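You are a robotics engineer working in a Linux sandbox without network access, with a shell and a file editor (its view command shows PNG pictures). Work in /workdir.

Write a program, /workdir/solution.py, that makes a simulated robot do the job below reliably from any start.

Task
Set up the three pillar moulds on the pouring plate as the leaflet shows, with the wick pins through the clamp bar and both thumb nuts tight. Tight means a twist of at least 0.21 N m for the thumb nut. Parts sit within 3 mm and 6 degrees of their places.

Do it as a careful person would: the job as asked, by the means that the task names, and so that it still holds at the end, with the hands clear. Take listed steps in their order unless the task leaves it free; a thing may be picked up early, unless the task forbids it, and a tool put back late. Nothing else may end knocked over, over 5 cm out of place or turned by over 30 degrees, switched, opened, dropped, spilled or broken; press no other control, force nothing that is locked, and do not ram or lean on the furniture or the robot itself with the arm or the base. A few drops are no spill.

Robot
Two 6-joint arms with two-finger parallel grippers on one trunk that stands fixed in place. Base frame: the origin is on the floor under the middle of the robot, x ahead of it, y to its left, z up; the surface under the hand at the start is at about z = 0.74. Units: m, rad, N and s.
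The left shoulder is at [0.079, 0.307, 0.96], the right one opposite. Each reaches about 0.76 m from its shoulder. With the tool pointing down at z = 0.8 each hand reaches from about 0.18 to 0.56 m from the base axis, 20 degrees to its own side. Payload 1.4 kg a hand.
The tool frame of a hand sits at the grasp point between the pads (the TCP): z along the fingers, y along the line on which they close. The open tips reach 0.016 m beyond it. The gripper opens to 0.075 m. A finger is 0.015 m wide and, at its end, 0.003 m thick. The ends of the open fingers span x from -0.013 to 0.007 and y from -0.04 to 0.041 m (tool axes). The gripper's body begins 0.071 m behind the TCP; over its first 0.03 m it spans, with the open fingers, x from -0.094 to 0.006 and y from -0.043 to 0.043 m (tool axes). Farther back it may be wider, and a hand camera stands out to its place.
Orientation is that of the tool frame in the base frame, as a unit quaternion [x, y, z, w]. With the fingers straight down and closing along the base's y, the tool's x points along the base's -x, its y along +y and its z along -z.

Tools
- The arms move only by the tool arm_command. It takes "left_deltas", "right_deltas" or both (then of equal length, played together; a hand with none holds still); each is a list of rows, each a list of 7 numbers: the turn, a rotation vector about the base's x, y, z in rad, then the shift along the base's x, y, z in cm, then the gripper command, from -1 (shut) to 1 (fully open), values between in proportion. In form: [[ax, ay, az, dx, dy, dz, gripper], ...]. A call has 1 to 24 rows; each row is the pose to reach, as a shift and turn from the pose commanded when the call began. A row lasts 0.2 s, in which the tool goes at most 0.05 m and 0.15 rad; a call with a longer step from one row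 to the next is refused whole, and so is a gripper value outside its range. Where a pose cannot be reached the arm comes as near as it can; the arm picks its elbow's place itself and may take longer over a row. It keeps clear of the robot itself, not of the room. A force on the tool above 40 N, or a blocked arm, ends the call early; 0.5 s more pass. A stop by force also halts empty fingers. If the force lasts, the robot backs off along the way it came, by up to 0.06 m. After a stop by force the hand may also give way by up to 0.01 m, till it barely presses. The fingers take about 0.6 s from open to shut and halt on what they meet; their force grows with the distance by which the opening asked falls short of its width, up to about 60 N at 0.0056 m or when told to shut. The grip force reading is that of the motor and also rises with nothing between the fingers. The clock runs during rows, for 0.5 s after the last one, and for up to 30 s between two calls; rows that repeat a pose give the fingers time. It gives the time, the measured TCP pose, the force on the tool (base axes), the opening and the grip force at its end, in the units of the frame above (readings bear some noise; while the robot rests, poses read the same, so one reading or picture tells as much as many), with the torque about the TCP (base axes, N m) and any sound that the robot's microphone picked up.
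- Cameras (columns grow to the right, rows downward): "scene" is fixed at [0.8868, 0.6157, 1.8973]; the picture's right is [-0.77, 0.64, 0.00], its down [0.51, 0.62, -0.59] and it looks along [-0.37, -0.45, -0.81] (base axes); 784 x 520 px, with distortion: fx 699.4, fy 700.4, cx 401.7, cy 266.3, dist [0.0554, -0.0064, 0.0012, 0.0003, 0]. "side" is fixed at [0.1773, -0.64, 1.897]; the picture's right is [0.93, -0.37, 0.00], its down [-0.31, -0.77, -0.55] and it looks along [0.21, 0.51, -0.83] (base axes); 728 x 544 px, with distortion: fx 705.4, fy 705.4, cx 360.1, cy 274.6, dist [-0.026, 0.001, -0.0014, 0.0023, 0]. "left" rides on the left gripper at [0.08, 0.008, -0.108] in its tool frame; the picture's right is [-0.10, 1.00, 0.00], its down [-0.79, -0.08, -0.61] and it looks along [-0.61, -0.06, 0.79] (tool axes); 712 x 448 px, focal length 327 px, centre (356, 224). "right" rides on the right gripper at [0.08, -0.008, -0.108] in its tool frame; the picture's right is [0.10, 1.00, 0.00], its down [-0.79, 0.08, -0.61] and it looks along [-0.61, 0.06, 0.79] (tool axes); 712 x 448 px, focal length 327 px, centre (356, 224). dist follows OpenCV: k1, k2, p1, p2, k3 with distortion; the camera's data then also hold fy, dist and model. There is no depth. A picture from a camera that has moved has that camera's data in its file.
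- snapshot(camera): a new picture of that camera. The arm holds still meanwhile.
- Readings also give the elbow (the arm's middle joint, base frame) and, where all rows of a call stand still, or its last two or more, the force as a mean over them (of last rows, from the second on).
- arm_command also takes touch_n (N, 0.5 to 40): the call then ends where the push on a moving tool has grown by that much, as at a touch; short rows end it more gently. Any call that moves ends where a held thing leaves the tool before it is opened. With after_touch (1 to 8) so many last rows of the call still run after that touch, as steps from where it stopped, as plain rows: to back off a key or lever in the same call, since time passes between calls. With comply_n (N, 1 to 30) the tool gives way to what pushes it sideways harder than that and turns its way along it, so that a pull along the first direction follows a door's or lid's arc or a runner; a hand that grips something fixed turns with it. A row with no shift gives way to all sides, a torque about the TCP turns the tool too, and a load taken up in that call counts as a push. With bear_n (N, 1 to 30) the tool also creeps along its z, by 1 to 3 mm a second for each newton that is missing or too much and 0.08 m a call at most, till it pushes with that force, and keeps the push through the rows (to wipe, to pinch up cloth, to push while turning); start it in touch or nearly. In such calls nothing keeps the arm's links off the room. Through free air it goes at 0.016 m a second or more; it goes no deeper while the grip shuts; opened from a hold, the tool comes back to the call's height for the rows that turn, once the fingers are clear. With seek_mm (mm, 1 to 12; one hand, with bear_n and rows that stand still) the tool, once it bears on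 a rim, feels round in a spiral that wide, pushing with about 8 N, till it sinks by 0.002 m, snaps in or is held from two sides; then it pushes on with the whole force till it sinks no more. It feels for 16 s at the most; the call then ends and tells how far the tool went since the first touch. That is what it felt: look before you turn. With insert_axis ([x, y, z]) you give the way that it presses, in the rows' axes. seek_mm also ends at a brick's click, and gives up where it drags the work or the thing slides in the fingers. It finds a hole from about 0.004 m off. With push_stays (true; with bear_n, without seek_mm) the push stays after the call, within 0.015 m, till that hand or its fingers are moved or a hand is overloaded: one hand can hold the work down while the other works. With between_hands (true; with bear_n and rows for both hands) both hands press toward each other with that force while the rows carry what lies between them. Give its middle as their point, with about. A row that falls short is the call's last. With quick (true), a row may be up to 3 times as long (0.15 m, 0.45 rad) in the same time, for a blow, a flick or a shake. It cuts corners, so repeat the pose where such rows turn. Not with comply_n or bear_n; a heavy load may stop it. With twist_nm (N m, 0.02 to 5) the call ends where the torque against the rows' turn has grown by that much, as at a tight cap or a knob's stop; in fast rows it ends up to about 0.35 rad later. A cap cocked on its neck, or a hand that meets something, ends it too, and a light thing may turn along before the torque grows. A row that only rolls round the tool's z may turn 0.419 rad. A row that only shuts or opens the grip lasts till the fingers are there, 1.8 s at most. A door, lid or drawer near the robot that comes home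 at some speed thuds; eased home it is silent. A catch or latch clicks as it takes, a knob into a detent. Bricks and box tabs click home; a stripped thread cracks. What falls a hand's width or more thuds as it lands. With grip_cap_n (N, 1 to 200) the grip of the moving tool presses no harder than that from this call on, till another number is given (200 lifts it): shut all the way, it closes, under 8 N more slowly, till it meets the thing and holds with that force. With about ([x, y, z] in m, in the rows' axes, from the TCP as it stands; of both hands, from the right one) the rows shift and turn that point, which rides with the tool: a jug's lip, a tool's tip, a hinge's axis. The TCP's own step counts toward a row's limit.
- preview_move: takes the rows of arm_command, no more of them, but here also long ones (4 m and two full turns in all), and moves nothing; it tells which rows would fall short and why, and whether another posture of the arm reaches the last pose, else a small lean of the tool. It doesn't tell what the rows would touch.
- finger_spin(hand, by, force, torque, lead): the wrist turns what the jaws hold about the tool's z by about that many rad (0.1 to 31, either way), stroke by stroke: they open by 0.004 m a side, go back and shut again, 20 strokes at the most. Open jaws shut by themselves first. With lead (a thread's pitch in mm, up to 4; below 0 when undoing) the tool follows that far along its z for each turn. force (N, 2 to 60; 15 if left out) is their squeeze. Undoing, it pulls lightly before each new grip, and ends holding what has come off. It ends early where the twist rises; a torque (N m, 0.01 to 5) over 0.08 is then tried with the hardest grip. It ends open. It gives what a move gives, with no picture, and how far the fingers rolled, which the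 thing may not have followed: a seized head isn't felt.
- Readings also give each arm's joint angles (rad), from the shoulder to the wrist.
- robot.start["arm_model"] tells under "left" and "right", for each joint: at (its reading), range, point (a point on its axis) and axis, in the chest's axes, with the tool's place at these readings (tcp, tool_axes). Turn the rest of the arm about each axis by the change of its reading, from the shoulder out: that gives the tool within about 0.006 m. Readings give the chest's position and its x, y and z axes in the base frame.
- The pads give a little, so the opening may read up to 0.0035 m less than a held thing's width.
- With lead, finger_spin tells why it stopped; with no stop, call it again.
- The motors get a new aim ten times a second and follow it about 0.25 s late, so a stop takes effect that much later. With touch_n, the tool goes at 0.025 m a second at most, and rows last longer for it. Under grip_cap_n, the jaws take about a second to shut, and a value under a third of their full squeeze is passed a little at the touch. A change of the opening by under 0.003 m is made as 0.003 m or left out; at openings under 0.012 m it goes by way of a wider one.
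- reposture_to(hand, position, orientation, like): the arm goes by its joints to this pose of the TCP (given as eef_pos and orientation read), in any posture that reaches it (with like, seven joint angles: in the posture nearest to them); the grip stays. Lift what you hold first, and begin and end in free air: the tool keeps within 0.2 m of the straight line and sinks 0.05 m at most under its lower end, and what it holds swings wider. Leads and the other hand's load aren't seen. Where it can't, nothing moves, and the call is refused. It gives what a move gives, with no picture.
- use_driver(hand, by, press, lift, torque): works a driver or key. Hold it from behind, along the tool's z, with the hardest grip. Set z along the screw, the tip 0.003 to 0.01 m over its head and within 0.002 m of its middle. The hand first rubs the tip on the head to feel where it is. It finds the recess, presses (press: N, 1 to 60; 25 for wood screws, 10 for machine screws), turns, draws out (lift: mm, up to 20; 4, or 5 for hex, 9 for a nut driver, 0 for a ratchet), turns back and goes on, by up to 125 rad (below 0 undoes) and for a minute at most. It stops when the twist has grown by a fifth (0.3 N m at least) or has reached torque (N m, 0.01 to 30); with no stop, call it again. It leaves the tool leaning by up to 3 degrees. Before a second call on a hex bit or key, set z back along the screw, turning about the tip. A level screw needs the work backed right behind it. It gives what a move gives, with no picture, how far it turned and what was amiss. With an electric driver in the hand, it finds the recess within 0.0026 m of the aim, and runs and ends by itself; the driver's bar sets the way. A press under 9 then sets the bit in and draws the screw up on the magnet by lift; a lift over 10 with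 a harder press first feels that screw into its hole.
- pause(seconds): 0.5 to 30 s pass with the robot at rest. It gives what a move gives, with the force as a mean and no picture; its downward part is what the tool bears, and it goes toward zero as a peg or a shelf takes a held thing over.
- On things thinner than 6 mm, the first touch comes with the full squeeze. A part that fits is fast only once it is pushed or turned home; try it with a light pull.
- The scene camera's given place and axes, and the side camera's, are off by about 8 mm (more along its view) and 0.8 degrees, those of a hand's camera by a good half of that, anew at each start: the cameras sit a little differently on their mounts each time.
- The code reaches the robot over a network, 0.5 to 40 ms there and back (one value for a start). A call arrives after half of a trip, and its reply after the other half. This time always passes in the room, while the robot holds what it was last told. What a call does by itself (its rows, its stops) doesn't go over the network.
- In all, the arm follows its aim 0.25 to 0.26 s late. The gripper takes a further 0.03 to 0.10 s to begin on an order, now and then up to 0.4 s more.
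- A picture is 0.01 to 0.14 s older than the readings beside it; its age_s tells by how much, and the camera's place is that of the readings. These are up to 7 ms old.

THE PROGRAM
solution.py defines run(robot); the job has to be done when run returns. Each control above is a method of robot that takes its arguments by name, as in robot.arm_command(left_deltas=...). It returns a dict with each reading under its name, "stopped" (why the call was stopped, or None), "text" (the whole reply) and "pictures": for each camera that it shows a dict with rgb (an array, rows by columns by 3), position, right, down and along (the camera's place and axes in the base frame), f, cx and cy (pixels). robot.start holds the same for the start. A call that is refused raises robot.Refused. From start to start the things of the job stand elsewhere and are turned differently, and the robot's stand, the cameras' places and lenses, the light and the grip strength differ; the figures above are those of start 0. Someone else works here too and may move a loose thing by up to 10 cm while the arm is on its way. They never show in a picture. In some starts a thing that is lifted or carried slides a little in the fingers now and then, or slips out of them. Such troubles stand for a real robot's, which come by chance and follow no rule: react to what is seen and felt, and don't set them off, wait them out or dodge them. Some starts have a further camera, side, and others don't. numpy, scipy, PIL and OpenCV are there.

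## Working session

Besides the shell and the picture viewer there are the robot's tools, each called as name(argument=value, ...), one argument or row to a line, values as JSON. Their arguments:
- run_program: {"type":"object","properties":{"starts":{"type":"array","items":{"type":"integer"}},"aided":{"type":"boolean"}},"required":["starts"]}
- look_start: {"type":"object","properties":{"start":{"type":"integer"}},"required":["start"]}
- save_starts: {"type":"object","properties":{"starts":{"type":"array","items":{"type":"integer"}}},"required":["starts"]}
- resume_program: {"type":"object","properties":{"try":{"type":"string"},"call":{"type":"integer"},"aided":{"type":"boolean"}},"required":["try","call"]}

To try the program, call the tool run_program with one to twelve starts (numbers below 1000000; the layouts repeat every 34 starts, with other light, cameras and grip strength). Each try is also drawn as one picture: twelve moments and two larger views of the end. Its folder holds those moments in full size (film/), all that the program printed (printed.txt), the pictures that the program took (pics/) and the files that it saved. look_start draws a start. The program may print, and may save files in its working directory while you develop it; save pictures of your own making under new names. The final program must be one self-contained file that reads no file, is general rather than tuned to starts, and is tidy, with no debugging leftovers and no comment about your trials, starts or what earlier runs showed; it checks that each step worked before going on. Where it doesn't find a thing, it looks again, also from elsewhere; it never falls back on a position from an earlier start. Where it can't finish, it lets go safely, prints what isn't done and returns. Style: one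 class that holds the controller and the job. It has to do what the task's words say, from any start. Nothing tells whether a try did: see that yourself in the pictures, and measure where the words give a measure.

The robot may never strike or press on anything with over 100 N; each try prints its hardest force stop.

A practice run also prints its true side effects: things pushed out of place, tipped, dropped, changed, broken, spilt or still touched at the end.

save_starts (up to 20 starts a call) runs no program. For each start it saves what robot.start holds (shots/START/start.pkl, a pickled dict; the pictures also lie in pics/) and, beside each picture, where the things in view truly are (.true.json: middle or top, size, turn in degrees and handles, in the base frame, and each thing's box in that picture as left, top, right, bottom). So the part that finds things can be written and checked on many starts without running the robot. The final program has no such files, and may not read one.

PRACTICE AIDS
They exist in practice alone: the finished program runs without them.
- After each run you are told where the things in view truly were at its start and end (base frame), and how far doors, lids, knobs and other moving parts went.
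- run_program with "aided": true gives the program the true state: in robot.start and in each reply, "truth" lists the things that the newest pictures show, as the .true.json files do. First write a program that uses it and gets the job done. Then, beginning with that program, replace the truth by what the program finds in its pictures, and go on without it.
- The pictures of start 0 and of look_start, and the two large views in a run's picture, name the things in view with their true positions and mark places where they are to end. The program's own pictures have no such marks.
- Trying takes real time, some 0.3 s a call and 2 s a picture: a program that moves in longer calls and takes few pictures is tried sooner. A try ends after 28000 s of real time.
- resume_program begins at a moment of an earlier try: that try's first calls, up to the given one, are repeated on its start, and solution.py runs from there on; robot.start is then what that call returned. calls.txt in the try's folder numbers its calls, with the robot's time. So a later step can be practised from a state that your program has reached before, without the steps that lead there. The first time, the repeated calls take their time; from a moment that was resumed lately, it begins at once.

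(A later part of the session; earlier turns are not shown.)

View /workdir/v/m.png

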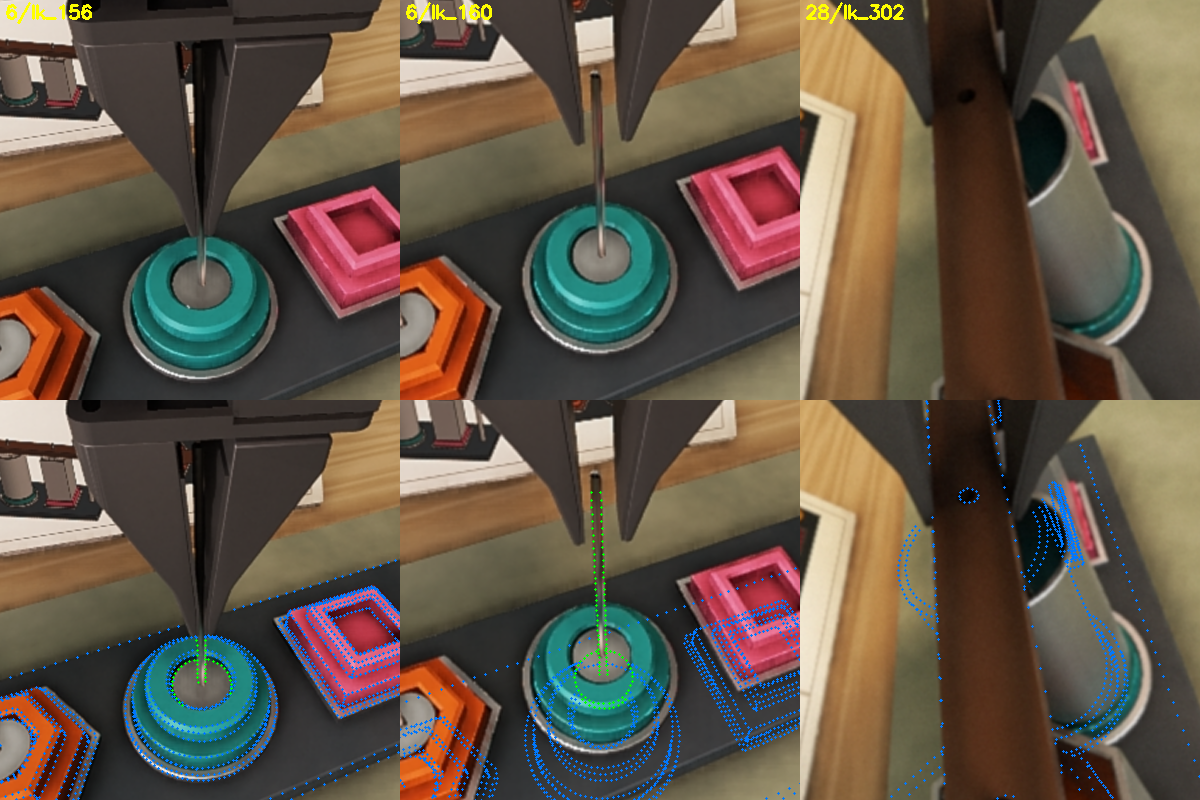

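```bash
cd /workdir; wc -l src/*.py; cat src/a_head.py src/b_belief.py
```

```text
  291 src/a_head.py
  151 src/b_belief.py
  363 src/c_vision.py
  143 src/d_motion.py
   69 src/e_plan.py
  327 src/f_job.py
  177 src/z_dev.py
 1521 total
"""Sets up the pillar mould rack: seals, wick pins, tubes, clamp bar, collars and thumb nuts.

Lengths are in mm, angles in rad, poses are 4 x 4 matrices. The hand cameras measure each part by
fitting its edges. One Kalman filter holds the parts' poses together with the errors of the arms
and of the camera mounts, so every picture also calibrates the arm that took it.
"""
from functools import cache, partial
from types import SimpleNamespace as Record

import cv2
import numpy as np
from scipy.spatial import ConvexHull
from scipy.spatial.transform import Rotation

HANDS = ('left', 'right')
JOINTS = [0, 1, 3, 4, 5, 6]             # the six real joints among the seven readings
FRICTION = np.array([4, 8, 6, 4, 6, 4]) / 1000      # by how much each joint trails its command
STIFFNESS = np.array([80, 80, 80, 10, 10, 10])      # of the joints, in N m per rad
DEG = np.pi / 180
BOARD = 751.                            # the height of the work board
OPEN = 75.
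POCKETS = {'hexagon': (6, 26, -78), 'round': (0, 28, 0), 'square': (4, 24, 78)}   # sides, half width, place
STUDS = (-130, 130)
STUD_TOP = 142.5
CLAMPED = 130.                          # the height of a tight nut over the board
# height: of the seat, entry: above it, where the part meets its guide, over: from where it comes down,
# force: that pushes it home, rock: whether it is rocked meanwhile, short: how far it may stay above the seat,
# aside: from where the seat is first seen
SEATS = {name: Record(**dict(zip(('height', 'entry', 'over', 'force', 'rock', 'short', 'aside'), numbers))) for name, numbers in dict(
    seal=(12, 5, 22, 7, 1, 2, 0), pin=(24, 8, 25, 5, 0, 2, 0), tube=(24, 8, 118, 10, 1, 2, 0), bar=(109, 33.5, 48, 7, 0, 2, -45),
    collar=(121, 21.5, 38, 0, 0, 3, 0), nut=(135, 7.5, 25, 6, 0, 5.8, 0)).items()}
NEEDED = {'plate': 1, 'wick pin': 3, 'clamp bar': 1, 'collar': 2, 'thumb nut': 2,
          **{f'{form} {part}': 1 for form in POCKETS for part in ('seal', 'tube')}}
FINGER_OUTLINE = np.array([[-36.9, .3, -28.5], [-14, -.7, -.1], [-5.7, -.7, 8.7], [-2.1, -.2, 14.6], [5.7, .1, 14.6],
                           [7.8, 1.7, 13.1], [8.8, 4.7, -8.9], [9.6, 6.7, -19.7], [9.2, 20.8, -52]])
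GOOD = .72                              # how clearly a part's edges have to show, against the camera's usual
HUES = {'round seal': 178, 'hexagon seal': 27, 'square seal': 340, 'clamp bar': 18, 'thumb nut': 43}
TRUNK = np.array([[1, 0, 0, 163], [0, 1, 0, 420], [0, -1, 0, 420], [0, 0, 1, 852.]])
LEAFLET = np.array([[0, -1, 0, -145], [0, 0, 1, 290.]])      # the space behind the plate, in the plate's frame
STEP, FINE = 7.5 * DEG, 4 * DEG         # by how much a loose and a snug nut are turned in a row
SNUG, TIGHT = .15, .33                  # torques in N m, the second with a margin for the joints' friction
BACK = 70.                              # how far the hand stands back from a part to look at it
PAD = np.array([2.3, 0, 11])             # the point of the tool frame that is put on a part's axis


def require(condition, trouble):
    if not condition:
        raise RuntimeError(trouble)


def seen(thing):
    return thing.score is not None and thing.score > GOOD


def pose(place=(0, 0, 0), turn=None, yaw=0.):
    T = twist([*place, 0, 0, yaw])
    if turn is not None:
        T[:3, :3] = turn
    return T


def twist(x):
    """The pose, or poses, for rows of a shift and a rotation vector."""
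    x = np.array(x, float)
    T = np.tile(np.eye(4), x.shape[:-1] + (1, 1))
    T[..., :3, :3] = Rotation.from_rotvec(x[..., 3:]).as_matrix()
    T[..., :3, 3] = x[..., :3]
    return T


def inv(T):
    return np.linalg.inv(T)


def put(T, points):
    return points @ np.swapaxes(T[..., :3, :3], -1, -2) + T[..., None, :3, 3]


def shifted(T, by):
    return pose(by) @ T


def gap(A, B):
    """The shift and the rotation vector that lead from pose A to pose B, in the outer frame's axes."""
    turn = Rotation.from_matrix(B[..., :3, :3] @ np.swapaxes(A[..., :3, :3], -1, -2))
    return np.concatenate([B[..., :3, 3] - A[..., :3, 3], turn.as_rotvec()], -1)


def moved(T, by):
    """The inverse of gap: T shifted and turned about its own origin."""
    return pose(T[:3, 3] + by[:3], Rotation.from_rotvec(by[3:]).as_matrix() @ T[:3, :3])


def skew(v):
    return np.array([[0, -v[2], v[1]], [v[2], 0, -v[0]], [-v[1], v[0], 0]])


def adjoint(T):
    R = T[:3, :3]
    return np.block([[R, skew(T[:3, 3]) @ R], [np.zeros((3, 3)), R]])


def spread(across, up, tilt, turn):
    """A pose covariance from standard deviations in mm and degrees."""
    return np.diag(np.square([across, across, up, tilt * DEG, tilt * DEG, turn * DEG]))


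def pointing(tilt, yaw):
    """The tool's orientation with the fingers tilted from straight down toward the heading yaw."""
    return Rotation.from_euler('ZY', [yaw, np.pi - tilt]).as_matrix()


def grip(shape, tilt, along=0.):
    """The tool's pose in the frame of a part that it holds, with the fingers closing along the part's y."""
    T = pose([along, 0, 0], pointing(tilt, 0)) @ pose(-PAD)
    return shifted(T, [0, 0, shape.tips - put(T, gripper(0).cloud[:8])[:, 2].min()])


def alike(shape):
    """The turns that leave a part as it is."""
    count = shape.sides or 24
    return twist(np.outer(np.arange(count) * 2 * np.pi / count, np.eye(6)[5]))


def heading(T):
    return np.arctan2(T[1, 0], T[0, 0])


def upright(T):
    """The pose of a part that stands on the board under T."""
    return pose([*T[:2, 3], BOARD], yaw=heading(T))


def flats(sides):
    angle = (np.arange(sides or 24) + (sides == 6) / 2) * 2 * np.pi / (sides or 24)
    return np.c_[np.cos(angle), np.sin(angle)]


def corners(sides, half, x):
    N, h = flats(sides), np.resize(half, sides)
    return np.array([np.linalg.solve(N[[i - 1, i]], h[[i - 1, i]]) for i in range(sides)]) + [x, 0]


def line(a, b, step):
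    """Samples of an edge: rows of a point, the edge's direction and the length that the sample stands for."""
    a, b = np.array(a, float), np.array(b, float)
    length = np.linalg.norm(b - a)
    n = max(2, int(length / step))
    return np.c_[a + (np.arange(n)[:, None] + .5) / n * (b - a), np.tile([*(b - a) / length, length / n], (n, 1))]


def ring(sides, half, z, x=0, step=2.):
    if sides:
        C = np.c_[corners(sides, half, x), np.full(sides, z)]
        return np.vstack([line(C[i - 1], C[i], step) for i in range(sides)])
    n = max(12, int(2 * np.pi * half / step))
    c, s = np.cos(np.arange(n) * 2 * np.pi / n), np.sin(np.arange(n) * 2 * np.pi / n)
    return np.c_[x + half * c, half * s, np.full(n, z), -s, c, 0 * c, np.full(n, 2 * np.pi * half / n)]


def prism(sides, half, z0, z1, x=0):
    """The faces of an upright prism: rows of the outward normal and the offset."""
    N = flats(sides)
    return np.vstack([np.c_[N, np.zeros(len(N)), np.resize(half, len(N)) + N[:, 0] * x], [0, 0, 1, z1], [0, 0, -1, -z0]])


def model(rings, walls, solids, soft=False, **facts):
    """A part's look and bulk. Its origin is the middle of its underside.

    rings: level edges (sides, half width, z, x), walls: (sides, half width, z0, z1, x),
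    solids: a wall's numbers and the half width and floor of a hole in it, or None.
    """
    edges = [ring(*r, step=2. if np.max(r[1]) < 100 else 5.) for r in rings]
    edges += [line([*c, z0], [*c, z1], 2.) for sides, half, z0, z1, x in walls if sides for c in corners(sides, half, x)]
    bodies = [(prism(*s[:5]), s[5] and prism(s[0], s[5][0], s[5][1], s[3] + 1, s[4])) for s in solids]
    cloud = np.vstack([ring(sides, half, z, x, 9.)[::6 if np.max(half) < 5 else 1, :3] for sides, half, z0, z1, x, _ in solids
                       for z in np.linspace(z0, z1, 2 + int((z1 - z0) / (5 if np.max(half) < 5 else 20)))])
    middle = (cloud.min(0) + cloud.max(0)) / 2
    return Record(edges=np.vstack(edges), rods=[w[1:] for w in walls if not w[0]], bodies=bodies, cloud=cloud,
                  feet=np.array([[x, 0, 0.] for x in np.array([-1, 1]) * (cloud[:, 0].max() if facts['sides'] else 0)]),
                  soft=soft, middle=middle, radius=np.linalg.norm(cloud - middle, axis=1).max(), **facts)


def kit():
    """The models of the parts.

    sides: symmetry (0 is round), width: across the grip, tips: the fingertips' height in the grip,
    tone: points that show the part's colour.
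    """
    parts = {}
    rings, walls = [(4, (149.6, 44.6), .5, 0), (4, (149.6, 44.6), 11.6, 0)], []
    solids = [(4, (149.8, 44.8), 0, 12, 0, None)]
    for form, (n, a, x) in POCKETS.items():
        rim, boss = a + .45 + 3.15 * (np.cos(np.pi / n) if n else 1), a - 5.9
        rings += [(n, rim, 12, x), (n, rim, 16.9, x), (n, a + .45, 15.5, x), (n, a + .45, 12, x)]
        solids += [(n, rim, 12, 15.5, x, (a + .45, 0)), (n, rim, 15.5, 17, x, (a + 1.8, 0))]
        parts[form + ' seal'] = model(
            [(n, half, z, 0) for half, z in ((a, .8), (a, 11.7), (boss, 12), (boss, 18.4), (boss - 1.5, 20), (13.65, 20),
                                             (12.45, 18.8), (12.45, 12))],
            [(n, a, .8, 11.7, 0), (n, boss, 12, 18.4, 0)],
            [(n, a, .8, 11.7, 0, None), (n, boss, 11.7, 18.4, 0, (12.45, 12)), (n, boss - 1.5, 18.4, 20, 0, (13.65, 12))],
            sides=n, width=2 * boss, tips=12.9, soft=True, tone=ring(n, a - 3, 12)[:, :3])
        parts[form + ' tube'] = model(
            [(n, a - 3, 0, 0), (n, a - 3, 85, 0), (n, a - 5.5, 84.8, 0)], [(n, a - 3, 0, 85, 0)],
            [(n, a - 3, 0, 85, 0, (a - 5.5, -1))], sides=n, width=2 * a - 6, tips=54, tone=ring(n, a - 3, 60)[:, :3])
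    for x in STUDS:
        rings += [(0, 3.9, 12, x), (0, 2.9, STUD_TOP, x)]
        walls += [(0, 3.95, 12, 140, x)]
        solids += [(0, 4, 12, 140.5, x, None), (0, 2.9, 140.5, STUD_TOP, x, None)]
    parts['plate'] = model(rings, walls, solids, sides=1, width=63.2, tips=12.8, tone=line([-145, 38, 12], [145, 38, 12], 9)[:, :3])
    parts['wick pin'] = model([(0, 11.8, .2, 0), (0, 12, 4.4, 0)], [(0, 1.5, 4.4, 107, 0)],
                              [(0, 12, 0, 4.4, 0, None), (0, 1.5, 4.4, 108, 0, None)],
                              sides=0, width=3, tips=42, tone=ring(0, 7, 4.4)[:, :3])
    parts['clamp bar'] = model(
        [(4, (150, 11), 0, 0), (4, (150, 11), 12, 0)] + [(0, 4.55, 12, x) for x in STUDS]
        + [(0, 2.8, 12, x) for _, _, x in POCKETS.values()], [(4, (150, 11), 0, 12, 0)], [(4, (150, 11), 0, 12, 0, None)],
        sides=2, width=22, tips=2, tone=line([-145, 7, 12], [145, 7, 12], 9)[:, :3])
    parts['collar'] = model([(0, 11, .2, 0), (0, 11, 9, 0), (0, 4.4, 8.1, 0)], [(0, 11, 0, 9, 0)],
                            [(0, 11, 0, 8.1, 0, (4.4, -1)), (0, 11, 8.1, 9, 0, (5.5, -1))],
                            sides=0, width=22, tips=1.5, tone=ring(0, 8, 9)[:, :3])
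    parts['thumb nut'] = model([(0, 14.7, 4, 0), (0, 14.7, 14, 0), (0, 13.7, 15.1, 0), (0, 4.3, 15, 0), (0, 9.3, 0, 0)],
                               [(0, 14.7, 4, 14, 0)],
                               [(0, 9.3, 0, 4, 0, None), (0, 14.7, 4, 14, 0, None), (0, 13.7, 14, 15, 0, None)],
                               sides=0, width=29, tips=3, tone=ring(0, 9, 15)[:, :3])
    return parts


def squeezed(shape, ratio):
    """The model of a soft part that the fingers have narrowed along its y."""
    def narrow(faces):
        faces = faces / [1, ratio, 1, 1]
        return faces / np.linalg.norm(faces[:, :3], axis=1)[:, None]

    edges = shape.edges * [1, ratio, 1, 1, ratio, 1, 1]
    edges[:, 3:6] /= np.linalg.norm(edges[:, 3:6], axis=1)[:, None]
    bodies = [(narrow(body), None if hole is None else narrow(hole)) for body, hole in shape.bodies]
    return Record(**{**vars(shape), 'edges': edges, 'rods': [], 'bodies': bodies})


@cache
def gripper(opening):
    """The hand in its tool frame as convex bodies: the fingers, the body, the wrist and the camera."""
    def slab(*rows):
        return [(x, y, z) for z, x0, x1, y0, y1 in rows for x in (x0, x1) for y in (y0, y1)]

    knee = (-19, -32, 10, 0, 8)
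    finger = [slab((14.6, -2.2, 5.8, 0, 2.5), (11, -5, 8, 0, 3.3), knee),
              slab(knee, (-42, -60, 10, 0, 18), (-54, -95, 10, 0, 24), (-71, -95, 10, 0, 25))]
    pieces = [(np.array(p) + [0, opening / 2, 0]) * [1, side, 1] for side in (-1, 1) for p in finger]
    pieces += [slab((-62, -94, 7, -43, 43), (-110, -94, 7, -43, 43)), slab((-110, -80, -8, -36, 36), (-205, -80, -8, -36, 36)),
               slab((-105, 0, 70, -12, 12), (-128, 0, 70, -12, 12)),
               slab((-97, 90, 91, -22, 22), (-118, 66, 109, -22, 22), (-139, 84, 85, -22, 22))]
    faces = [np.unique(ConvexHull(p).equations.round(6), axis=0) * [1, 1, 1, -1] for p in pieces]
    edges = np.vstack([line(*(FINGER_OUTLINE[i:i + 2] + [0, opening / 2, 0]) * [1, side, 1], 2.)
                       for side in (-1, 1) for i in range(len(FINGER_OUTLINE) - 1)])
    return Record(faces=faces, bodies=[(f + [0, 0, 0, 1.2], None) for f in faces[:5]], cloud=np.vstack(pieces), edges=edges,
                  rods=[], middle=np.array([-40., 0, -45]), radius=120.)


def apart(bodies, points):
    """The least distance of the points from any of the convex bodies."""
    faces = np.vstack(bodies)
    starts = np.cumsum([0] + [len(body) for body in bodies[:-1]])
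    return np.maximum.reduceat(points @ faces[:, :3].T - faces[:, 3], starts, axis=1).min()


def carried(T, faces):
    """The faces of a body that has been moved to the pose T."""
    normals = faces[:, :3] @ T[:3, :3].T
    return np.c_[normals, faces[:, 3] + normals @ T[:3, 3]]


def crossing(faces, grow, points, eye):
    """The stretch of each line of sight, from its point (0) to the eye (1), that lies inside a convex body."""
    a = points @ faces[:, :3].T - faces[:, 3] - grow
    d = faces[:, :3] @ eye - faces[:, 3] - grow - a
    t = -a / np.where(np.abs(d) < 1e-9, 1e-9, d)
    return np.where(d <= -1e-9, t, 0).max(1), np.where(d > -1e-9, t, 1).min(1)


def hidden(shape, points, eye):
    result = np.zeros(len(points), bool)
    for body, hole in shape.bodies:
        enter, leave = crossing(body, -.3, points, eye)
        hit = leave > enter
        if hole is not None and hit.any():
            first, last = crossing(hole, .3, points[hit], eye)
            hit[hit] = (first > enter[hit] + 1e-6) | (last < leave[hit] - 1e-6)
        result |= hit
    return result


class MouldRack:
    """The controller and the job."""

    def __init__(self, robot):
        self.robot, self.reply = robot, robot.start
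        self.kit = kit()
        self.P = np.zeros((0, 0))
        self.nodes, self.things = [], []
        self.arms = {hand: self.make_arm(hand) for hand in HANDS}
        self.plate = self.site = None
        self.lost, self.strayed = [], set()
        self.dice = np.random.default_rng(0)

    # ---- The filter: a tree of uncertain poses ----

    def add_node(self, T, parent, covariance, **facts):
        n = len(self.P)
        self.P = np.pad(self.P, (0, 6))
        self.P[n:, n:] = covariance
        self.nodes.append(Record(T=T, parent=parent, block=slice(n, n + 6), **facts))
        return self.nodes[-1]

    def add_thing(self, name, T):
        self.things.append(self.add_node(T, None, self.resting(30, 20), name=name, shape=self.kit[name], score=None,
                                         placed=False, astray=False, snug=False))
        return self.things[-1]

    def forget(self, thing):
        """Marks a thing that has left its place to be searched for."""
        W = self.where(thing)
        if thing is self.plate:
            self.reset(thing, upright(W), None, self.resting(3, 3))
            thing.astray = True
        else:
            self.things = [t for t in self.things if t is not thing]
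            self.lost.append(W[:3, 3])
        self.strayed.add(thing.name)

    @staticmethod
    def resting(across, turn):
        return spread(across, .15, .1, turn)

    def reset(self, node, T, parent, covariance):
        """Forgets what was known of a node and gives it a pose relative to a parent."""
        node.T, node.parent = T, parent
        self.P[node.block] = self.P[:, node.block] = 0
        self.P[node.block, node.block] = covariance

    def locate(self, node):
        """A node's pose in the base frame, and how it changes in its own axes with the filter's state."""
        J = np.zeros((6, len(self.P)))
        if node is None:
            return np.eye(4), J
        T, J = self.locate(node.parent)
        if hasattr(node, 'hand'):
            arm = self.arms[node.hand]
            F, rates = self.forward(arm, arm.q + arm.offset.T)
            link = inv(arm.foot) @ F
            T, J = T @ link, adjoint(inv(link)) @ J
            J[:, arm.offset.block] = np.kron(np.eye(2), F[:3, :3].T) @ rates
        J = adjoint(inv(node.T)) @ J
        J[:, node.block] += np.eye(6)
        return T @ node.T, J

    def where(self, node):
        return self.locate(node)[0]

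    def correct(self, G, H, pull):
        """A Kalman update by a measurement of G x with information H and information vector pull."""
        K = self.P @ G.T @ inv(np.eye(6) + H @ G @ self.P @ G.T)
        x = K @ pull
        self.P -= K @ H @ G @ self.P
        self.P = (self.P + self.P.T) / 2
        for node in self.nodes:
            node.T = node.T + x[node.block] if node.T.ndim == 1 else node.T @ twist(x[node.block])

    # ---- The arms ----

    def make_arm(self, hand):
        spec, chest = self.reply['arm_model'][hand], 1000 * np.array(self.reply['chest position'])
        points = 1000 * np.array(spec['point'])[JOINTS] + chest
        axes = np.array(spec['axis'])[JOINTS]
        axes /= np.linalg.norm(axes, axis=1)[:, None]
        screws = np.zeros((6, 4, 4))
        for K, axis, point in zip(screws, axes, points):
            K[:3, :3], K[:3, 3] = skew(axis), np.cross(point, axis)
        tool = pose(1000 * np.array(spec['tcp']) + chest, Rotation.from_matrix(np.transpose(spec['tool_axes'])).as_matrix())
        arm = Record(hand=hand, points=points, axes=axes, screws=screws, zero=np.array(spec['at'])[JOINTS], zero_tool=tool,
                     limits=np.array(spec['range'])[JOINTS].T, foot=pose(points[0]), grip=OPEN, load=None, held=0.,
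                     mounted=False, adrift=False, clarity=.6, sag=np.zeros(6), friction=FRICTION.copy())
        arm.limits[0, 2] = .4       # the elbow never comes straight
        self.read(arm)
        arm.aim = arm.seen_at = arm.reading
        picture = self.reply['pictures'][hand]
        camera = pose(1000 * np.array(picture['position']), Rotation.from_matrix(
            np.c_[picture['right'], picture['down'], picture['along']]).as_matrix())
        arm.offset = self.add_node(np.zeros(6), None, np.diag(np.square([.7, .8, .8, 1.8, 1.8, 1.8])) * DEG ** 2)
        arm.base = self.add_node(arm.foot, None, spread(6, 4, .5, .5))
        arm.tool = self.add_node(np.eye(4), arm.base, spread(.5, .5, .12, .12), hand=hand)
        arm.camera = self.add_node(inv(arm.reading) @ camera, arm.tool, spread(4, 6, .6, .4))
        return arm

    def other(self, arm):
        return self.arms[HANDS[arm.hand == 'left']]

    def read(self, arm):
        r, hand = self.reply, arm.hand
        arm.reading = pose(1000 * np.array(r[hand + '_eef_pos']), Rotation.from_quat(r[hand + '_orientation']).as_matrix())
        arm.q = self.backward(arm, arm.reading, np.array(r[hand + '_joint angles'])[JOINTS], arm.limits + [[-1], [1]], 2)[0]
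        arm.opening = 1000 * r[hand + '_width']

    @staticmethod
    def forward(arm, q):
        """The tool's pose for joint angles q, and its rates of shift and turn for each joint."""
        T, points, axes = np.tile(np.eye(4), q.shape[:-1] + (1, 1)), [], []
        for i, K in enumerate(arm.screws):
            points.append(T[..., :3, :3] @ arm.points[i] + T[..., :3, 3])
            axes.append(T[..., :3, :3] @ arm.axes[i])
            angle = (q[..., i] - arm.zero[i])[..., None, None]
            T = T @ (np.eye(4) + np.sin(angle) * K + (1 - np.cos(angle)) * (K @ K))
        T = T @ arm.zero_tool
        points, axes = np.stack(points, -2), np.stack(axes, -2)
        return T, np.swapaxes(np.concatenate([np.cross(axes, T[..., None, :3, 3] - points), axes], -1), -1, -2)

    def backward(self, arm, T, q, limits, rounds):
        """Joint angles for poses T, from the guess q on, and by how much they miss."""
        weight = np.array([1, 1, 1, 200, 200, 200.])
        for _ in range(rounds):
            F, rates = self.forward(arm, q)
            J = rates * weight[:, None]
            step = np.linalg.solve(np.swapaxes(J, -1, -2) @ J + 10 * np.eye(6),
                                   np.swapaxes(J, -1, -2) @ (gap(F, T) * weight)[..., None])[..., 0]
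            q = np.clip(q + step / np.maximum(1, np.abs(step).max(-1, keepdims=True) / .5), *limits)
        return q, np.linalg.norm(gap(self.forward(arm, q)[0], T) * weight, axis=-1)

    def true_pose(self, arm, q):
        """Where the tool truly is at joint readings q."""
        return arm.base.T @ inv(arm.foot) @ self.forward(arm, q + arm.offset.T)[0] @ arm.tool.T

    def joints_for(self, arm, T, guess=None):
        """The joint readings at which the tool truly is at T, and by how much they miss."""
        T = arm.foot @ inv(arm.base.T) @ T @ inv(arm.tool.T)
        rounds = 6
        if guess is None:
            out = T[..., :2, 3] - arm.points[0, :2]
            guess = [0, .4, 1.5, .8, 1.57, 0] + np.arctan2(out[..., 1:], out[..., :1]) * np.eye(6)[0] * arm.axes[0, 2]
            rounds = 14
        q, miss = self.backward(arm, T, guess + arm.offset.T, arm.limits + arm.offset.T + [[.02], [-.02]], rounds)
        return q - arm.offset.T, miss
```

```bash
cd /workdir; cat src/c_vision.py
```

```text
    # ---- Seeing ----

    def view(self, arm, picture):
        """Prepares a hand camera's picture. The small error of the arm's model is partly new in each."""
        keep = .7 * np.exp(-np.linalg.norm(gap(arm.seen_at, arm.reading) * [1, 1, 1, 200, 200, 200]) / 50)
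        block = arm.tool.block
        arm.tool.T = twist(keep * gap(np.eye(4), arm.tool.T))
        self.P[block] *= keep
        self.P[:, block] *= keep
        self.P[block, block] += (1 - keep ** 2) * spread(.5, .5, .12, .12)
        arm.seen_at = arm.reading
        image = cv2.GaussianBlur(picture['rgb'].astype(np.float32), (0, 0), .5)
        return Record(arm=arm, image=image, f=picture['f'], centre=np.array([picture['cx'], picture['cy']]) - .5,
                      hand=gripper(round(arm.opening) + (arm.load is not None)), grain=None)

    @staticmethod
    def pixels(view, points):
        return view.f * points[..., :2] / np.maximum(points[..., 2:], 1) + view.centre

    @staticmethod
    def inside(view, uv, margin=3):
        return ((uv > margin) & (uv < np.array(view.image.shape[1::-1]) - 1 - margin)).all(-1)

    def blockers(self, view, thing=None):
        """What may hide a thing: shapes with their poses in the camera's frame."""
        back = inv(self.where(view.arm.camera))
        other = self.other(view.arm)
        return [(t.shape, back @ self.where(t)) for t in self.things if t is not thing] + [
            (view.hand, inv(view.arm.camera.T)), (gripper(round(other.opening)), back @ self.where(other.tool))]

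    def outline(self, view, shape, blockers, T):
        """The visible edge samples of a shape at pose T in the camera's frame, and which share of it they are."""
        eye, edges = inv(T)[:3, 3], [shape.edges]
        for radius, z0, z1, x in shape.rods:
            out = eye[:2] - [x, 0]
            if np.linalg.norm(out) > 1.05 * radius:
                for angle in np.arctan2(out[1], out[0]) + np.array([-1, 1]) * np.arccos(radius / np.linalg.norm(out)):
                    foot = [x + radius * np.cos(angle), radius * np.sin(angle)]
                    edges.append(line([*foot, z0], [*foot, z1], 3.))
        edges = np.vstack(edges)
        if shape is not view.hand:
            edges = edges[~hidden(shape, edges[:, :3], eye)]
        points = put(T, edges[:, :3])
        shown = (points[:, 2] > 20) & self.inside(view, self.pixels(view, points))
        rays = points / np.linalg.norm(points, axis=1)[:, None]
        for other, U in blockers:
            middle = put(U, other.middle)[0]
            near = shown & (np.linalg.norm(np.cross(rays, middle), axis=1) < other.radius + 3)
            if near.any():
                shown[near] = ~hidden(other, put(inv(U), points[near]), inv(U)[:3, 3])
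        edges, points = edges[shown], points[shown]
        along = 10 * (self.pixels(view, points + .1 * edges[:, 3:6] @ T[:3, :3].T) - self.pixels(view, points))
        scale = np.linalg.norm(along, axis=1) + 1e-9
        return Record(points=edges[:, :3], normals=along[:, ::-1] * [-1, 1] / scale[:, None],
                      weights=np.minimum(scale * edges[:, 6] / 3, 1), share=shown.mean() if len(shown) else 0)

    def slopes(self, view, edge, T):
        """How each sample moves across its edge in the picture as the shape moves in its own axes."""
        points = put(T, edge.points)
        across = view.f / points[:, 2:] * np.c_[edge.normals, -(edge.normals * points[:, :2]).sum(1) / points[:, 2]]
        across = across @ T[:3, :3]
        return self.pixels(view, points), np.c_[across, np.cross(edge.points, across)]

    @staticmethod
    def ridges(view, uv, normals, reach):
        """Colour steps along each sample's normal: their distances and how clear they are."""
        offsets = np.arange(-reach - 1, reach + 1.1, .5)
        grid = uv[:, None] + offsets[:, None] * normals[:, None]
        lines = [cv2.remap(view.image, (grid + k * normals[:, None, ::-1] * [1, -1]).astype(np.float32), None,
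                           cv2.INTER_CUBIC, borderMode=cv2.BORDER_REPLICATE) for k in (-1, 0, 1)]
        profile = sum(lines) / 3
        slope = np.linalg.norm(profile[:, 2:] - profile[:, :-2], axis=2)
        a, b, c = slope[:, :-2], slope[:, 1:-1], slope[:, 2:]
        askew = np.linalg.norm(lines[2] - lines[0], axis=2)[:, 2:-2] / 2
        clear = np.where((b > a) & (b >= c) & (b > 3), b ** 2 / (b ** 2 + 7 ** 2 + 6 * askew ** 2), 0)
        best = np.argsort(-clear, 1)[:, :5]
        places = offsets[2:-2] + .25 * (a - c) / np.minimum(a - 2 * b + c, -1e-6)
        return np.take_along_axis(places, best, 1), np.take_along_axis(clear, best, 1)

    def fit(self, view, trace, T, S, x):
        """Draws an outline onto the picture's edges, from T moved by x on, with S as the prior covariance of x."""
        result = Record(score=0., x=x, size=0., share=0.)
        for widths in ((2.5, 2.5, 2, 1.6, 1.3), (1.2, 1, .8, .7, .7, .7)):
            U = T @ twist(x)
            edge = trace(U)
            if edge.weights.sum() < 6:
                return result
            start = self.pixels(view, put(U, edge.points))
            places, clear = self.ridges(view, start, edge.normals, int(3 * widths[0]))
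            for width in widths:
                uv, J = self.slopes(view, edge, T @ twist(x))
                off = places - ((uv - start) * edge.normals).sum(1)[:, None]
                match = clear * np.exp(-.5 * (off / width) ** 2)
                total = match.sum(1)
                weights = edge.weights * total / (total + .3)
                H = J.T @ (J * weights[:, None]) / (1.3 * width) ** 2
                pull = J.T @ (edge.weights * (match * off).sum(1) / (total + .3)) / (1.3 * width) ** 2 + H @ x
                x = S @ np.linalg.solve(np.eye(6) + H @ S, pull)
        return Record(score=weights.sum() / edge.weights.sum(), x=x, H=H, pull=pull, size=edge.weights.sum(), share=edge.share)

    def rate(self, view, edge, poses):
        """How well the grain of the picture runs along an outline at each of many poses."""
        if view.grain is None:
            gx, gy = (cv2.Sobel(view.image, cv2.CV_32F, dx, 1 - dx) / 8 for dx in (1, 0))
            xx, xy, yy = (gx * gx).sum(2), (gx * gy).sum(2), (gy * gy).sum(2)
            view.grain = cv2.GaussianBlur(np.dstack([xx - yy, 2 * xy]) / (xx + yy + 8 ** 2)[..., None], (0, 0), 1.8)
        some = slice(None, None, 1 + len(edge.points) // 90)
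        nx, ny = edge.normals[some].T
        grain = cv2.remap(view.grain, self.pixels(view, put(poses, edge.points[some])).astype(np.float32), None, cv2.INTER_LINEAR)
        return (grain[..., 0] * (nx * nx - ny * ny) + grain[..., 1] * 2 * nx * ny) @ edge.weights[some] / edge.weights[some].sum()

    def doubt(self, view, edge, T, S):
        """By how many pixels an outline may be off."""
        J = self.slopes(view, edge, T)[1]
        return np.sqrt(np.einsum('ij,jk,ik->i', J, S, J).mean()) if edge.weights.sum() > 6 else 0

    def hunt(self, view, trace, T, S):
        """The best fit of an outline whose pose is T give or take S; trace gives the outline for a pose."""
        edge = trace(T)
        starts, doubt = [np.zeros(6)], self.doubt(view, edge, T, S)
        if doubt > 2.2:
            J = self.slopes(view, edge, T)[1]
            values, vectors = np.linalg.eigh(S)
            root = vectors * np.sqrt(np.maximum(values, 0))
            X = 1.3 * self.dice.standard_normal((int(min(300 * doubt, 8000)), 6)) @ root.T
            for jitter in (.3, .15, .07):
                elite = X[np.argsort(-self.rate(view, edge, T @ twist(X)))[:40]]
                X = np.vstack([elite, np.repeat(elite, 25, 0) + jitter * self.dice.standard_normal((1000, 6)) @ root.T])
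            for x in X[np.argsort(-self.rate(view, edge, T @ twist(X)))[:300]]:
                if len(starts) < 4 and all(np.std(J @ (x - s)) > 2 for s in starts):
                    starts.append(x)
        return max((self.fit(view, trace, T, S, x) for x in starts), key=lambda f: f.score)

    def expect(self, view, node):
        """A node's pose in the camera's frame, how that changes with the state, and its covariance."""
        (W, J), (C, JC) = self.locate(node), self.locate(view.arm.camera)
        G = J - adjoint(inv(W) @ C) @ JC
        return inv(C) @ W, G, G @ self.P @ G.T

    def accept(self, G, found, bias):
        """Feeds a fit to the filter, allowing for a bias, in mm, that all its edges share."""
        soften = inv(np.eye(6) + found.H @ spread(bias, bias, bias / 2, bias / 2))
        self.correct(G, soften @ found.H, soften @ found.pull)

    def see_fingers(self, view):
        """Measures from the open fingers how the camera sits on its mount."""
        camera = view.arm.camera
        T = inv(camera.T)
        G = np.zeros((6, len(self.P)))
        G[:, camera.block] = -adjoint(camera.T)
        found = self.hunt(view, partial(self.outline, view, view.hand, []), T, G @ self.P @ G.T)
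        if found.score > .55:
            self.accept(G, found, .5)
        return found.score > .55

    def measure(self, view, thing, slack):
        """Fits one thing to the picture. Returns the score, or None where too little of it shows.

        slack: how far the thing may have been shifted without the filter's knowledge.
        """
        T, G, S = self.expect(view, thing)
        trace = partial(self.outline, view, thing.shape, self.blockers(view, thing))
        share = trace(T).share
        if share < (.25 if thing.shape.radius < 100 else .05):
            return None
        slack = slack * (share > .2)
        found = self.hunt(view, trace, T, S + slack)
        if found.size < 15:
            return None
        score = found.score / view.arm.clarity
        if score > GOOD:
            view.arm.clarity += .04 * (found.score - view.arm.clarity)
            blur = inv(found.H + 1e-6 * np.eye(6)) + spread(.3, .3, .2, .2)
            if found.x @ np.linalg.solve(S + blur, found.x) > 14:
                self.P[thing.block, thing.block] += 4 * slack
            self.accept(G, found, np.linalg.norm(T[:3, 3]) / 1500)
        return score

    def align(self, view, things):
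        """Where the camera's own pose is in doubt, fits all standing things as one."""
        T, G, S = self.expect(view, things[0])
        members = [(t.shape, self.blockers(view, t), inv(self.where(things[0])) @ self.where(t)) for t in things]

        def trace(U):
            edges = [self.outline(view, shape, [(s, U @ inv(T) @ B) for s, B in blockers[:-2]] + blockers[-2:], U @ link)
                     for shape, blockers, link in members]
            return Record(points=np.vstack([put(link, e.points) for e, (_, _, link) in zip(edges, members)]), share=1.,
                          normals=np.vstack([e.normals for e in edges]), weights=np.concatenate([e.weights for e in edges]))

        if self.doubt(view, trace(T), T, S) > 3:
            found = self.hunt(view, trace, T, S)
            if found.score < .64 * view.arm.clarity or found.size < 60:
                return False
            self.accept(G, found, .7)
        return True

    def slack(self, thing):
        """How far a thing may have shifted since the last picture: on the board, or between the fingers."""
        if thing.placed:
            return np.zeros((6, 6))
        if thing.parent is None or thing.parent is self.plate:
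            return self.resting(1, 1)
        A = adjoint(inv(thing.T) @ pose(PAD))
        return A @ np.diag(np.square([1, .2, 1, .2 * DEG, 1.5 * DEG, .3 * DEG])) @ A.T

    def study(self, view):
        """Measures every thing that is near enough to the camera, the most prominent first."""
        eye, load = self.where(view.arm.camera)[:3, 3], view.arm.load
        if load is not None and load.shape.soft:
            load.shape = squeezed(self.kit[load.name], (view.arm.opening + .6) / load.shape.width)
        for thing in self.things:
            thing.score, thing.distance = None, np.linalg.norm(self.where(thing)[:3, 3] - eye)
        near = sorted((t for t in self.things if t.distance < 330 + 2 * t.shape.radius), key=lambda t: t.distance / t.shape.radius)
        standing = [t for t in near if t.parent is None or t.parent is self.plate]
        view.aligned = not standing or self.align(view, standing)
        if view.aligned:
            for thing in near:
                thing.score = self.measure(view, thing, self.slack(thing))
                if thing.score is None or thing.score > GOOD or thing.placed or thing is self.plate:
                    continue
                if thing.parent is not None:
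                    thing.score = self.measure(view, thing, 12 * self.slack(thing) + spread(0, 2, 2, 0))
                elif thing.score < GOOD / 2 and thing.name not in self.strayed:
                    self.forget(thing)

    def tinted(self, view, name, T):
        """Whether the picture has a part's colour where the part would be."""
        uv = self.pixels(view, put(T, self.kit[name].tone))
        uv = uv[self.inside(view, uv)].astype(int)
        if not len(uv):
            return False
        hue, saturation, _ = cv2.cvtColor(np.median(view.image[uv[:, 1], uv[:, 0]], 0)[None, None] / 255, cv2.COLOR_RGB2HSV)[0, 0]
        if name not in HUES:
            return saturation < .45
        return saturation > .3 and abs((hue - HUES[name] + 180) % 360 - 180) < 22

    def look(self, arm):
        view = self.view(arm, self.robot.snapshot(camera=arm.hand)['pictures'][arm.hand])
        if not arm.mounted and arm.opening > OPEN - 2:
            arm.mounted = self.see_fingers(view)
        self.study(view)
        return view

    # ---- Finding ----

    def scan(self, view, name, spots, yaws):
        """Fits of a kind of part that stands upright within 30 mm of one of the spots."""
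        shape, blockers = self.kit[name], self.blockers(view)
        camera, J = self.locate(view.arm.camera)
        back, grid, leads = inv(camera), np.mgrid[-30:31:3, -30:31:3, :1].reshape(3, -1).T, []
        for spot in spots:
            for yaw in yaws:
                W = pose(spot, yaw=yaw)
                edge = self.outline(view, shape, blockers[-2:], back @ W)
                if edge.share < .3 or edge.weights.sum() < 12:
                    break
                poses = np.tile(W, (len(grid), 1, 1))
                poses[:, :3, 3] += grid
                rates = np.where(self.vacant(poses[:, :3, 3]), self.rate(view, edge, back @ poses), -1)
                leads.append((rates.max(), poses[rates.argmax()]))
        finds, tried = [], []
        for _, W in sorted(leads, key=lambda lead: -lead[0])[:40]:
            near = sum(np.linalg.norm(W[:3, 3] - other) < 15 for other in tried)
            if len(tried) < 8 and near < 2 and self.tinted(view, name, back @ W):
                tried.append(W[:3, 3])
                G = adjoint(inv(back @ W)) @ J
                S = self.resting(2.5, np.ptp(yaws[:2]) / DEG / 2) + G @ self.P @ G.T * np.outer(*2 * [[0, 0, 1, 1, 1, 0]])
                fit = self.hunt(view, partial(self.outline, view, shape, blockers), back @ W, S)
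                if fit.score > min(.51, .82 * view.arm.clarity) and fit.share > .5 and fit.size > 12:
                    finds.append(Record(name=name, fit=fit, seen=back @ W @ twist(fit.x)))
        return finds

    def vacant(self, points, margin=8, skip=None):
        """Whether points lie clear of the known things' footprints."""
        free = np.ones(len(points), bool)
        for thing in self.things:
            if thing.parent is None and thing is not skip:
                faces = carried(self.where(thing), max((body for body, _ in thing.shape.bodies), key=lambda b: b[:-2, 3].sum() / len(b)))
                free &= (points @ faces[:-2, :3].T - faces[:-2, 3]).max(1) > margin
        return free

    def missing(self):
        return [name for name, count in NEEDED.items() if sum(t.name == name for t in self.things) < count]

    def adopt(self, view, finds):
        """Takes the best of the fits as the things that are missing."""
        for find in sorted(finds, key=lambda f: -f.fit.score):
            W = self.where(view.arm.camera) @ find.seen
            if find.name in self.missing() and self.vacant(W[None, :3, 3])[0]:
                T, G, _ = self.expect(view, self.add_thing(find.name, upright(W)))
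                find.fit.pull = find.fit.H @ gap(np.eye(4), inv(T) @ find.seen)
                self.accept(G, find.fit, .4)

    def peer(self, point, turns=(-.5, 0, .5), hands=HANDS):
        """Looks at a point of the board from above all things, with the hand that gets there best."""
        options = []
        for arm in (self.arms[hand] for hand in hands):
            out = np.arctan2(*(point - arm.points[0])[1::-1])
            for tilt in np.arange(0, 51, 10) * DEG:
                poses = np.array([pose(point, pointing(tilt, out + turn)) @ pose([10, 0, -200 / np.cos(tilt)]) for turn in turns])
                options += [(cost + 2 * tilt, arm, T) for cost, T in zip(self.strain(arm, poses), poses) if cost < np.inf]
        for _, arm, T in sorted(options, key=lambda option: option[0])[:4]:
            arm.grip = OPEN if arm.load is None else arm.grip
            if self.reach(arm, T):
                return self.look(arm)
        return None

    def find_plate(self, askew=12):
        """Searches for the plate, which lies across the robot's way give or take so many degrees."""
        yaws = np.add.outer([-90, 90], np.arange(-askew, askew + 1, 3)).ravel() * DEG
        for x, y in ((460, 170), (460, 30), (460, 310), (580, 170), (380, 170), (580, 30), (580, 310)):
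            view = self.peer(np.array([x, y, BOARD]), hands=HANDS[:1])
            if view:
                spots = np.mgrid[-60:121:60, -120:121:60, :1].reshape(3, -1).T + [x, y, BOARD]
                self.adopt(view, self.scan(view, 'plate', spots, yaws))
            for thing in self.things:
                if thing.name == 'plate':
                    return thing
        raise RuntimeError('the pouring plate is not to be seen')

    def find_plate_again(self):
        if self.peer(self.where(self.plate)[:3, 3]) and not seen(self.plate):
            rack = [t for t in self.things if t is self.plate or t.parent is self.plate]
            self.things = [t for t in self.things if not any(t is part for part in rack)]
            try:
                self.plate = self.find_plate(30)
            finally:
                self.things += [t for t in rack if t.parent is not None or t is self.plate]
            for thing in rack:
                thing.parent = thing.parent and self.plate
        self.plate.astray = False

    def in_sight(self, view, points):
        """Which points of the base frame a picture shows, well inside its frame and not too far off."""
        camera = self.where(view.arm.camera)
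        seen = put(inv(camera), points)
        shown = (seen[:, 2] > 20) & self.inside(view, self.pixels(view, seen), 22) & (np.linalg.norm(seen, axis=1) < 400)
        for shape, U in self.blockers(view):
            shown &= ~hidden(shape, put(inv(U), seen), inv(U)[:3, 3])
        return shown

    def find(self, near):
        """Searches the board for the loose parts that are missing, from the point near outward."""
        tiles = put(self.site, np.mgrid[-360:361:60, -210:91:60, :1].reshape(3, -1).T) * [1, 1, 0] + [0, 0, BOARD]
        for turns in ((-.5, 0, .5), (-1.3, -1, 1, 1.3)):
            unseen, point = self.vacant(tiles, -20), np.r_[near[:2], BOARD]
            while self.missing() and unseen.any():
                view = self.peer(point, turns)
                if view and view.aligned:
                    shown = self.in_sight(view, tiles + [0, 0, 5])
                    self.adopt(view, [find for name in self.missing() for find in self.scan(view, name, tiles[shown], self.headings(name))])
                    unseen &= ~shown
                unseen &= np.linalg.norm(tiles - point, axis=1) > 45
                costs = np.linalg.norm(tiles - point, axis=1) + .5 * np.linalg.norm(tiles - near, axis=1)
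                first = tiles[np.where(unseen, costs, np.inf).argmin()]
                point = tiles[unseen & (np.linalg.norm(tiles - first, axis=1) < 130)].mean(0) if unseen.any() else point
                unseen &= (tiles != first).any(1) | (np.linalg.norm(first - point) < 45)
        return not self.missing()

    def headings(self, name):
        sides = self.kit[name].sides
        count = 45 if name == 'clamp bar' else 24 // sides if sides else 1
        return heading(self.site) + np.arange(count) * 2 * np.pi / max(sides, 1) / count
```

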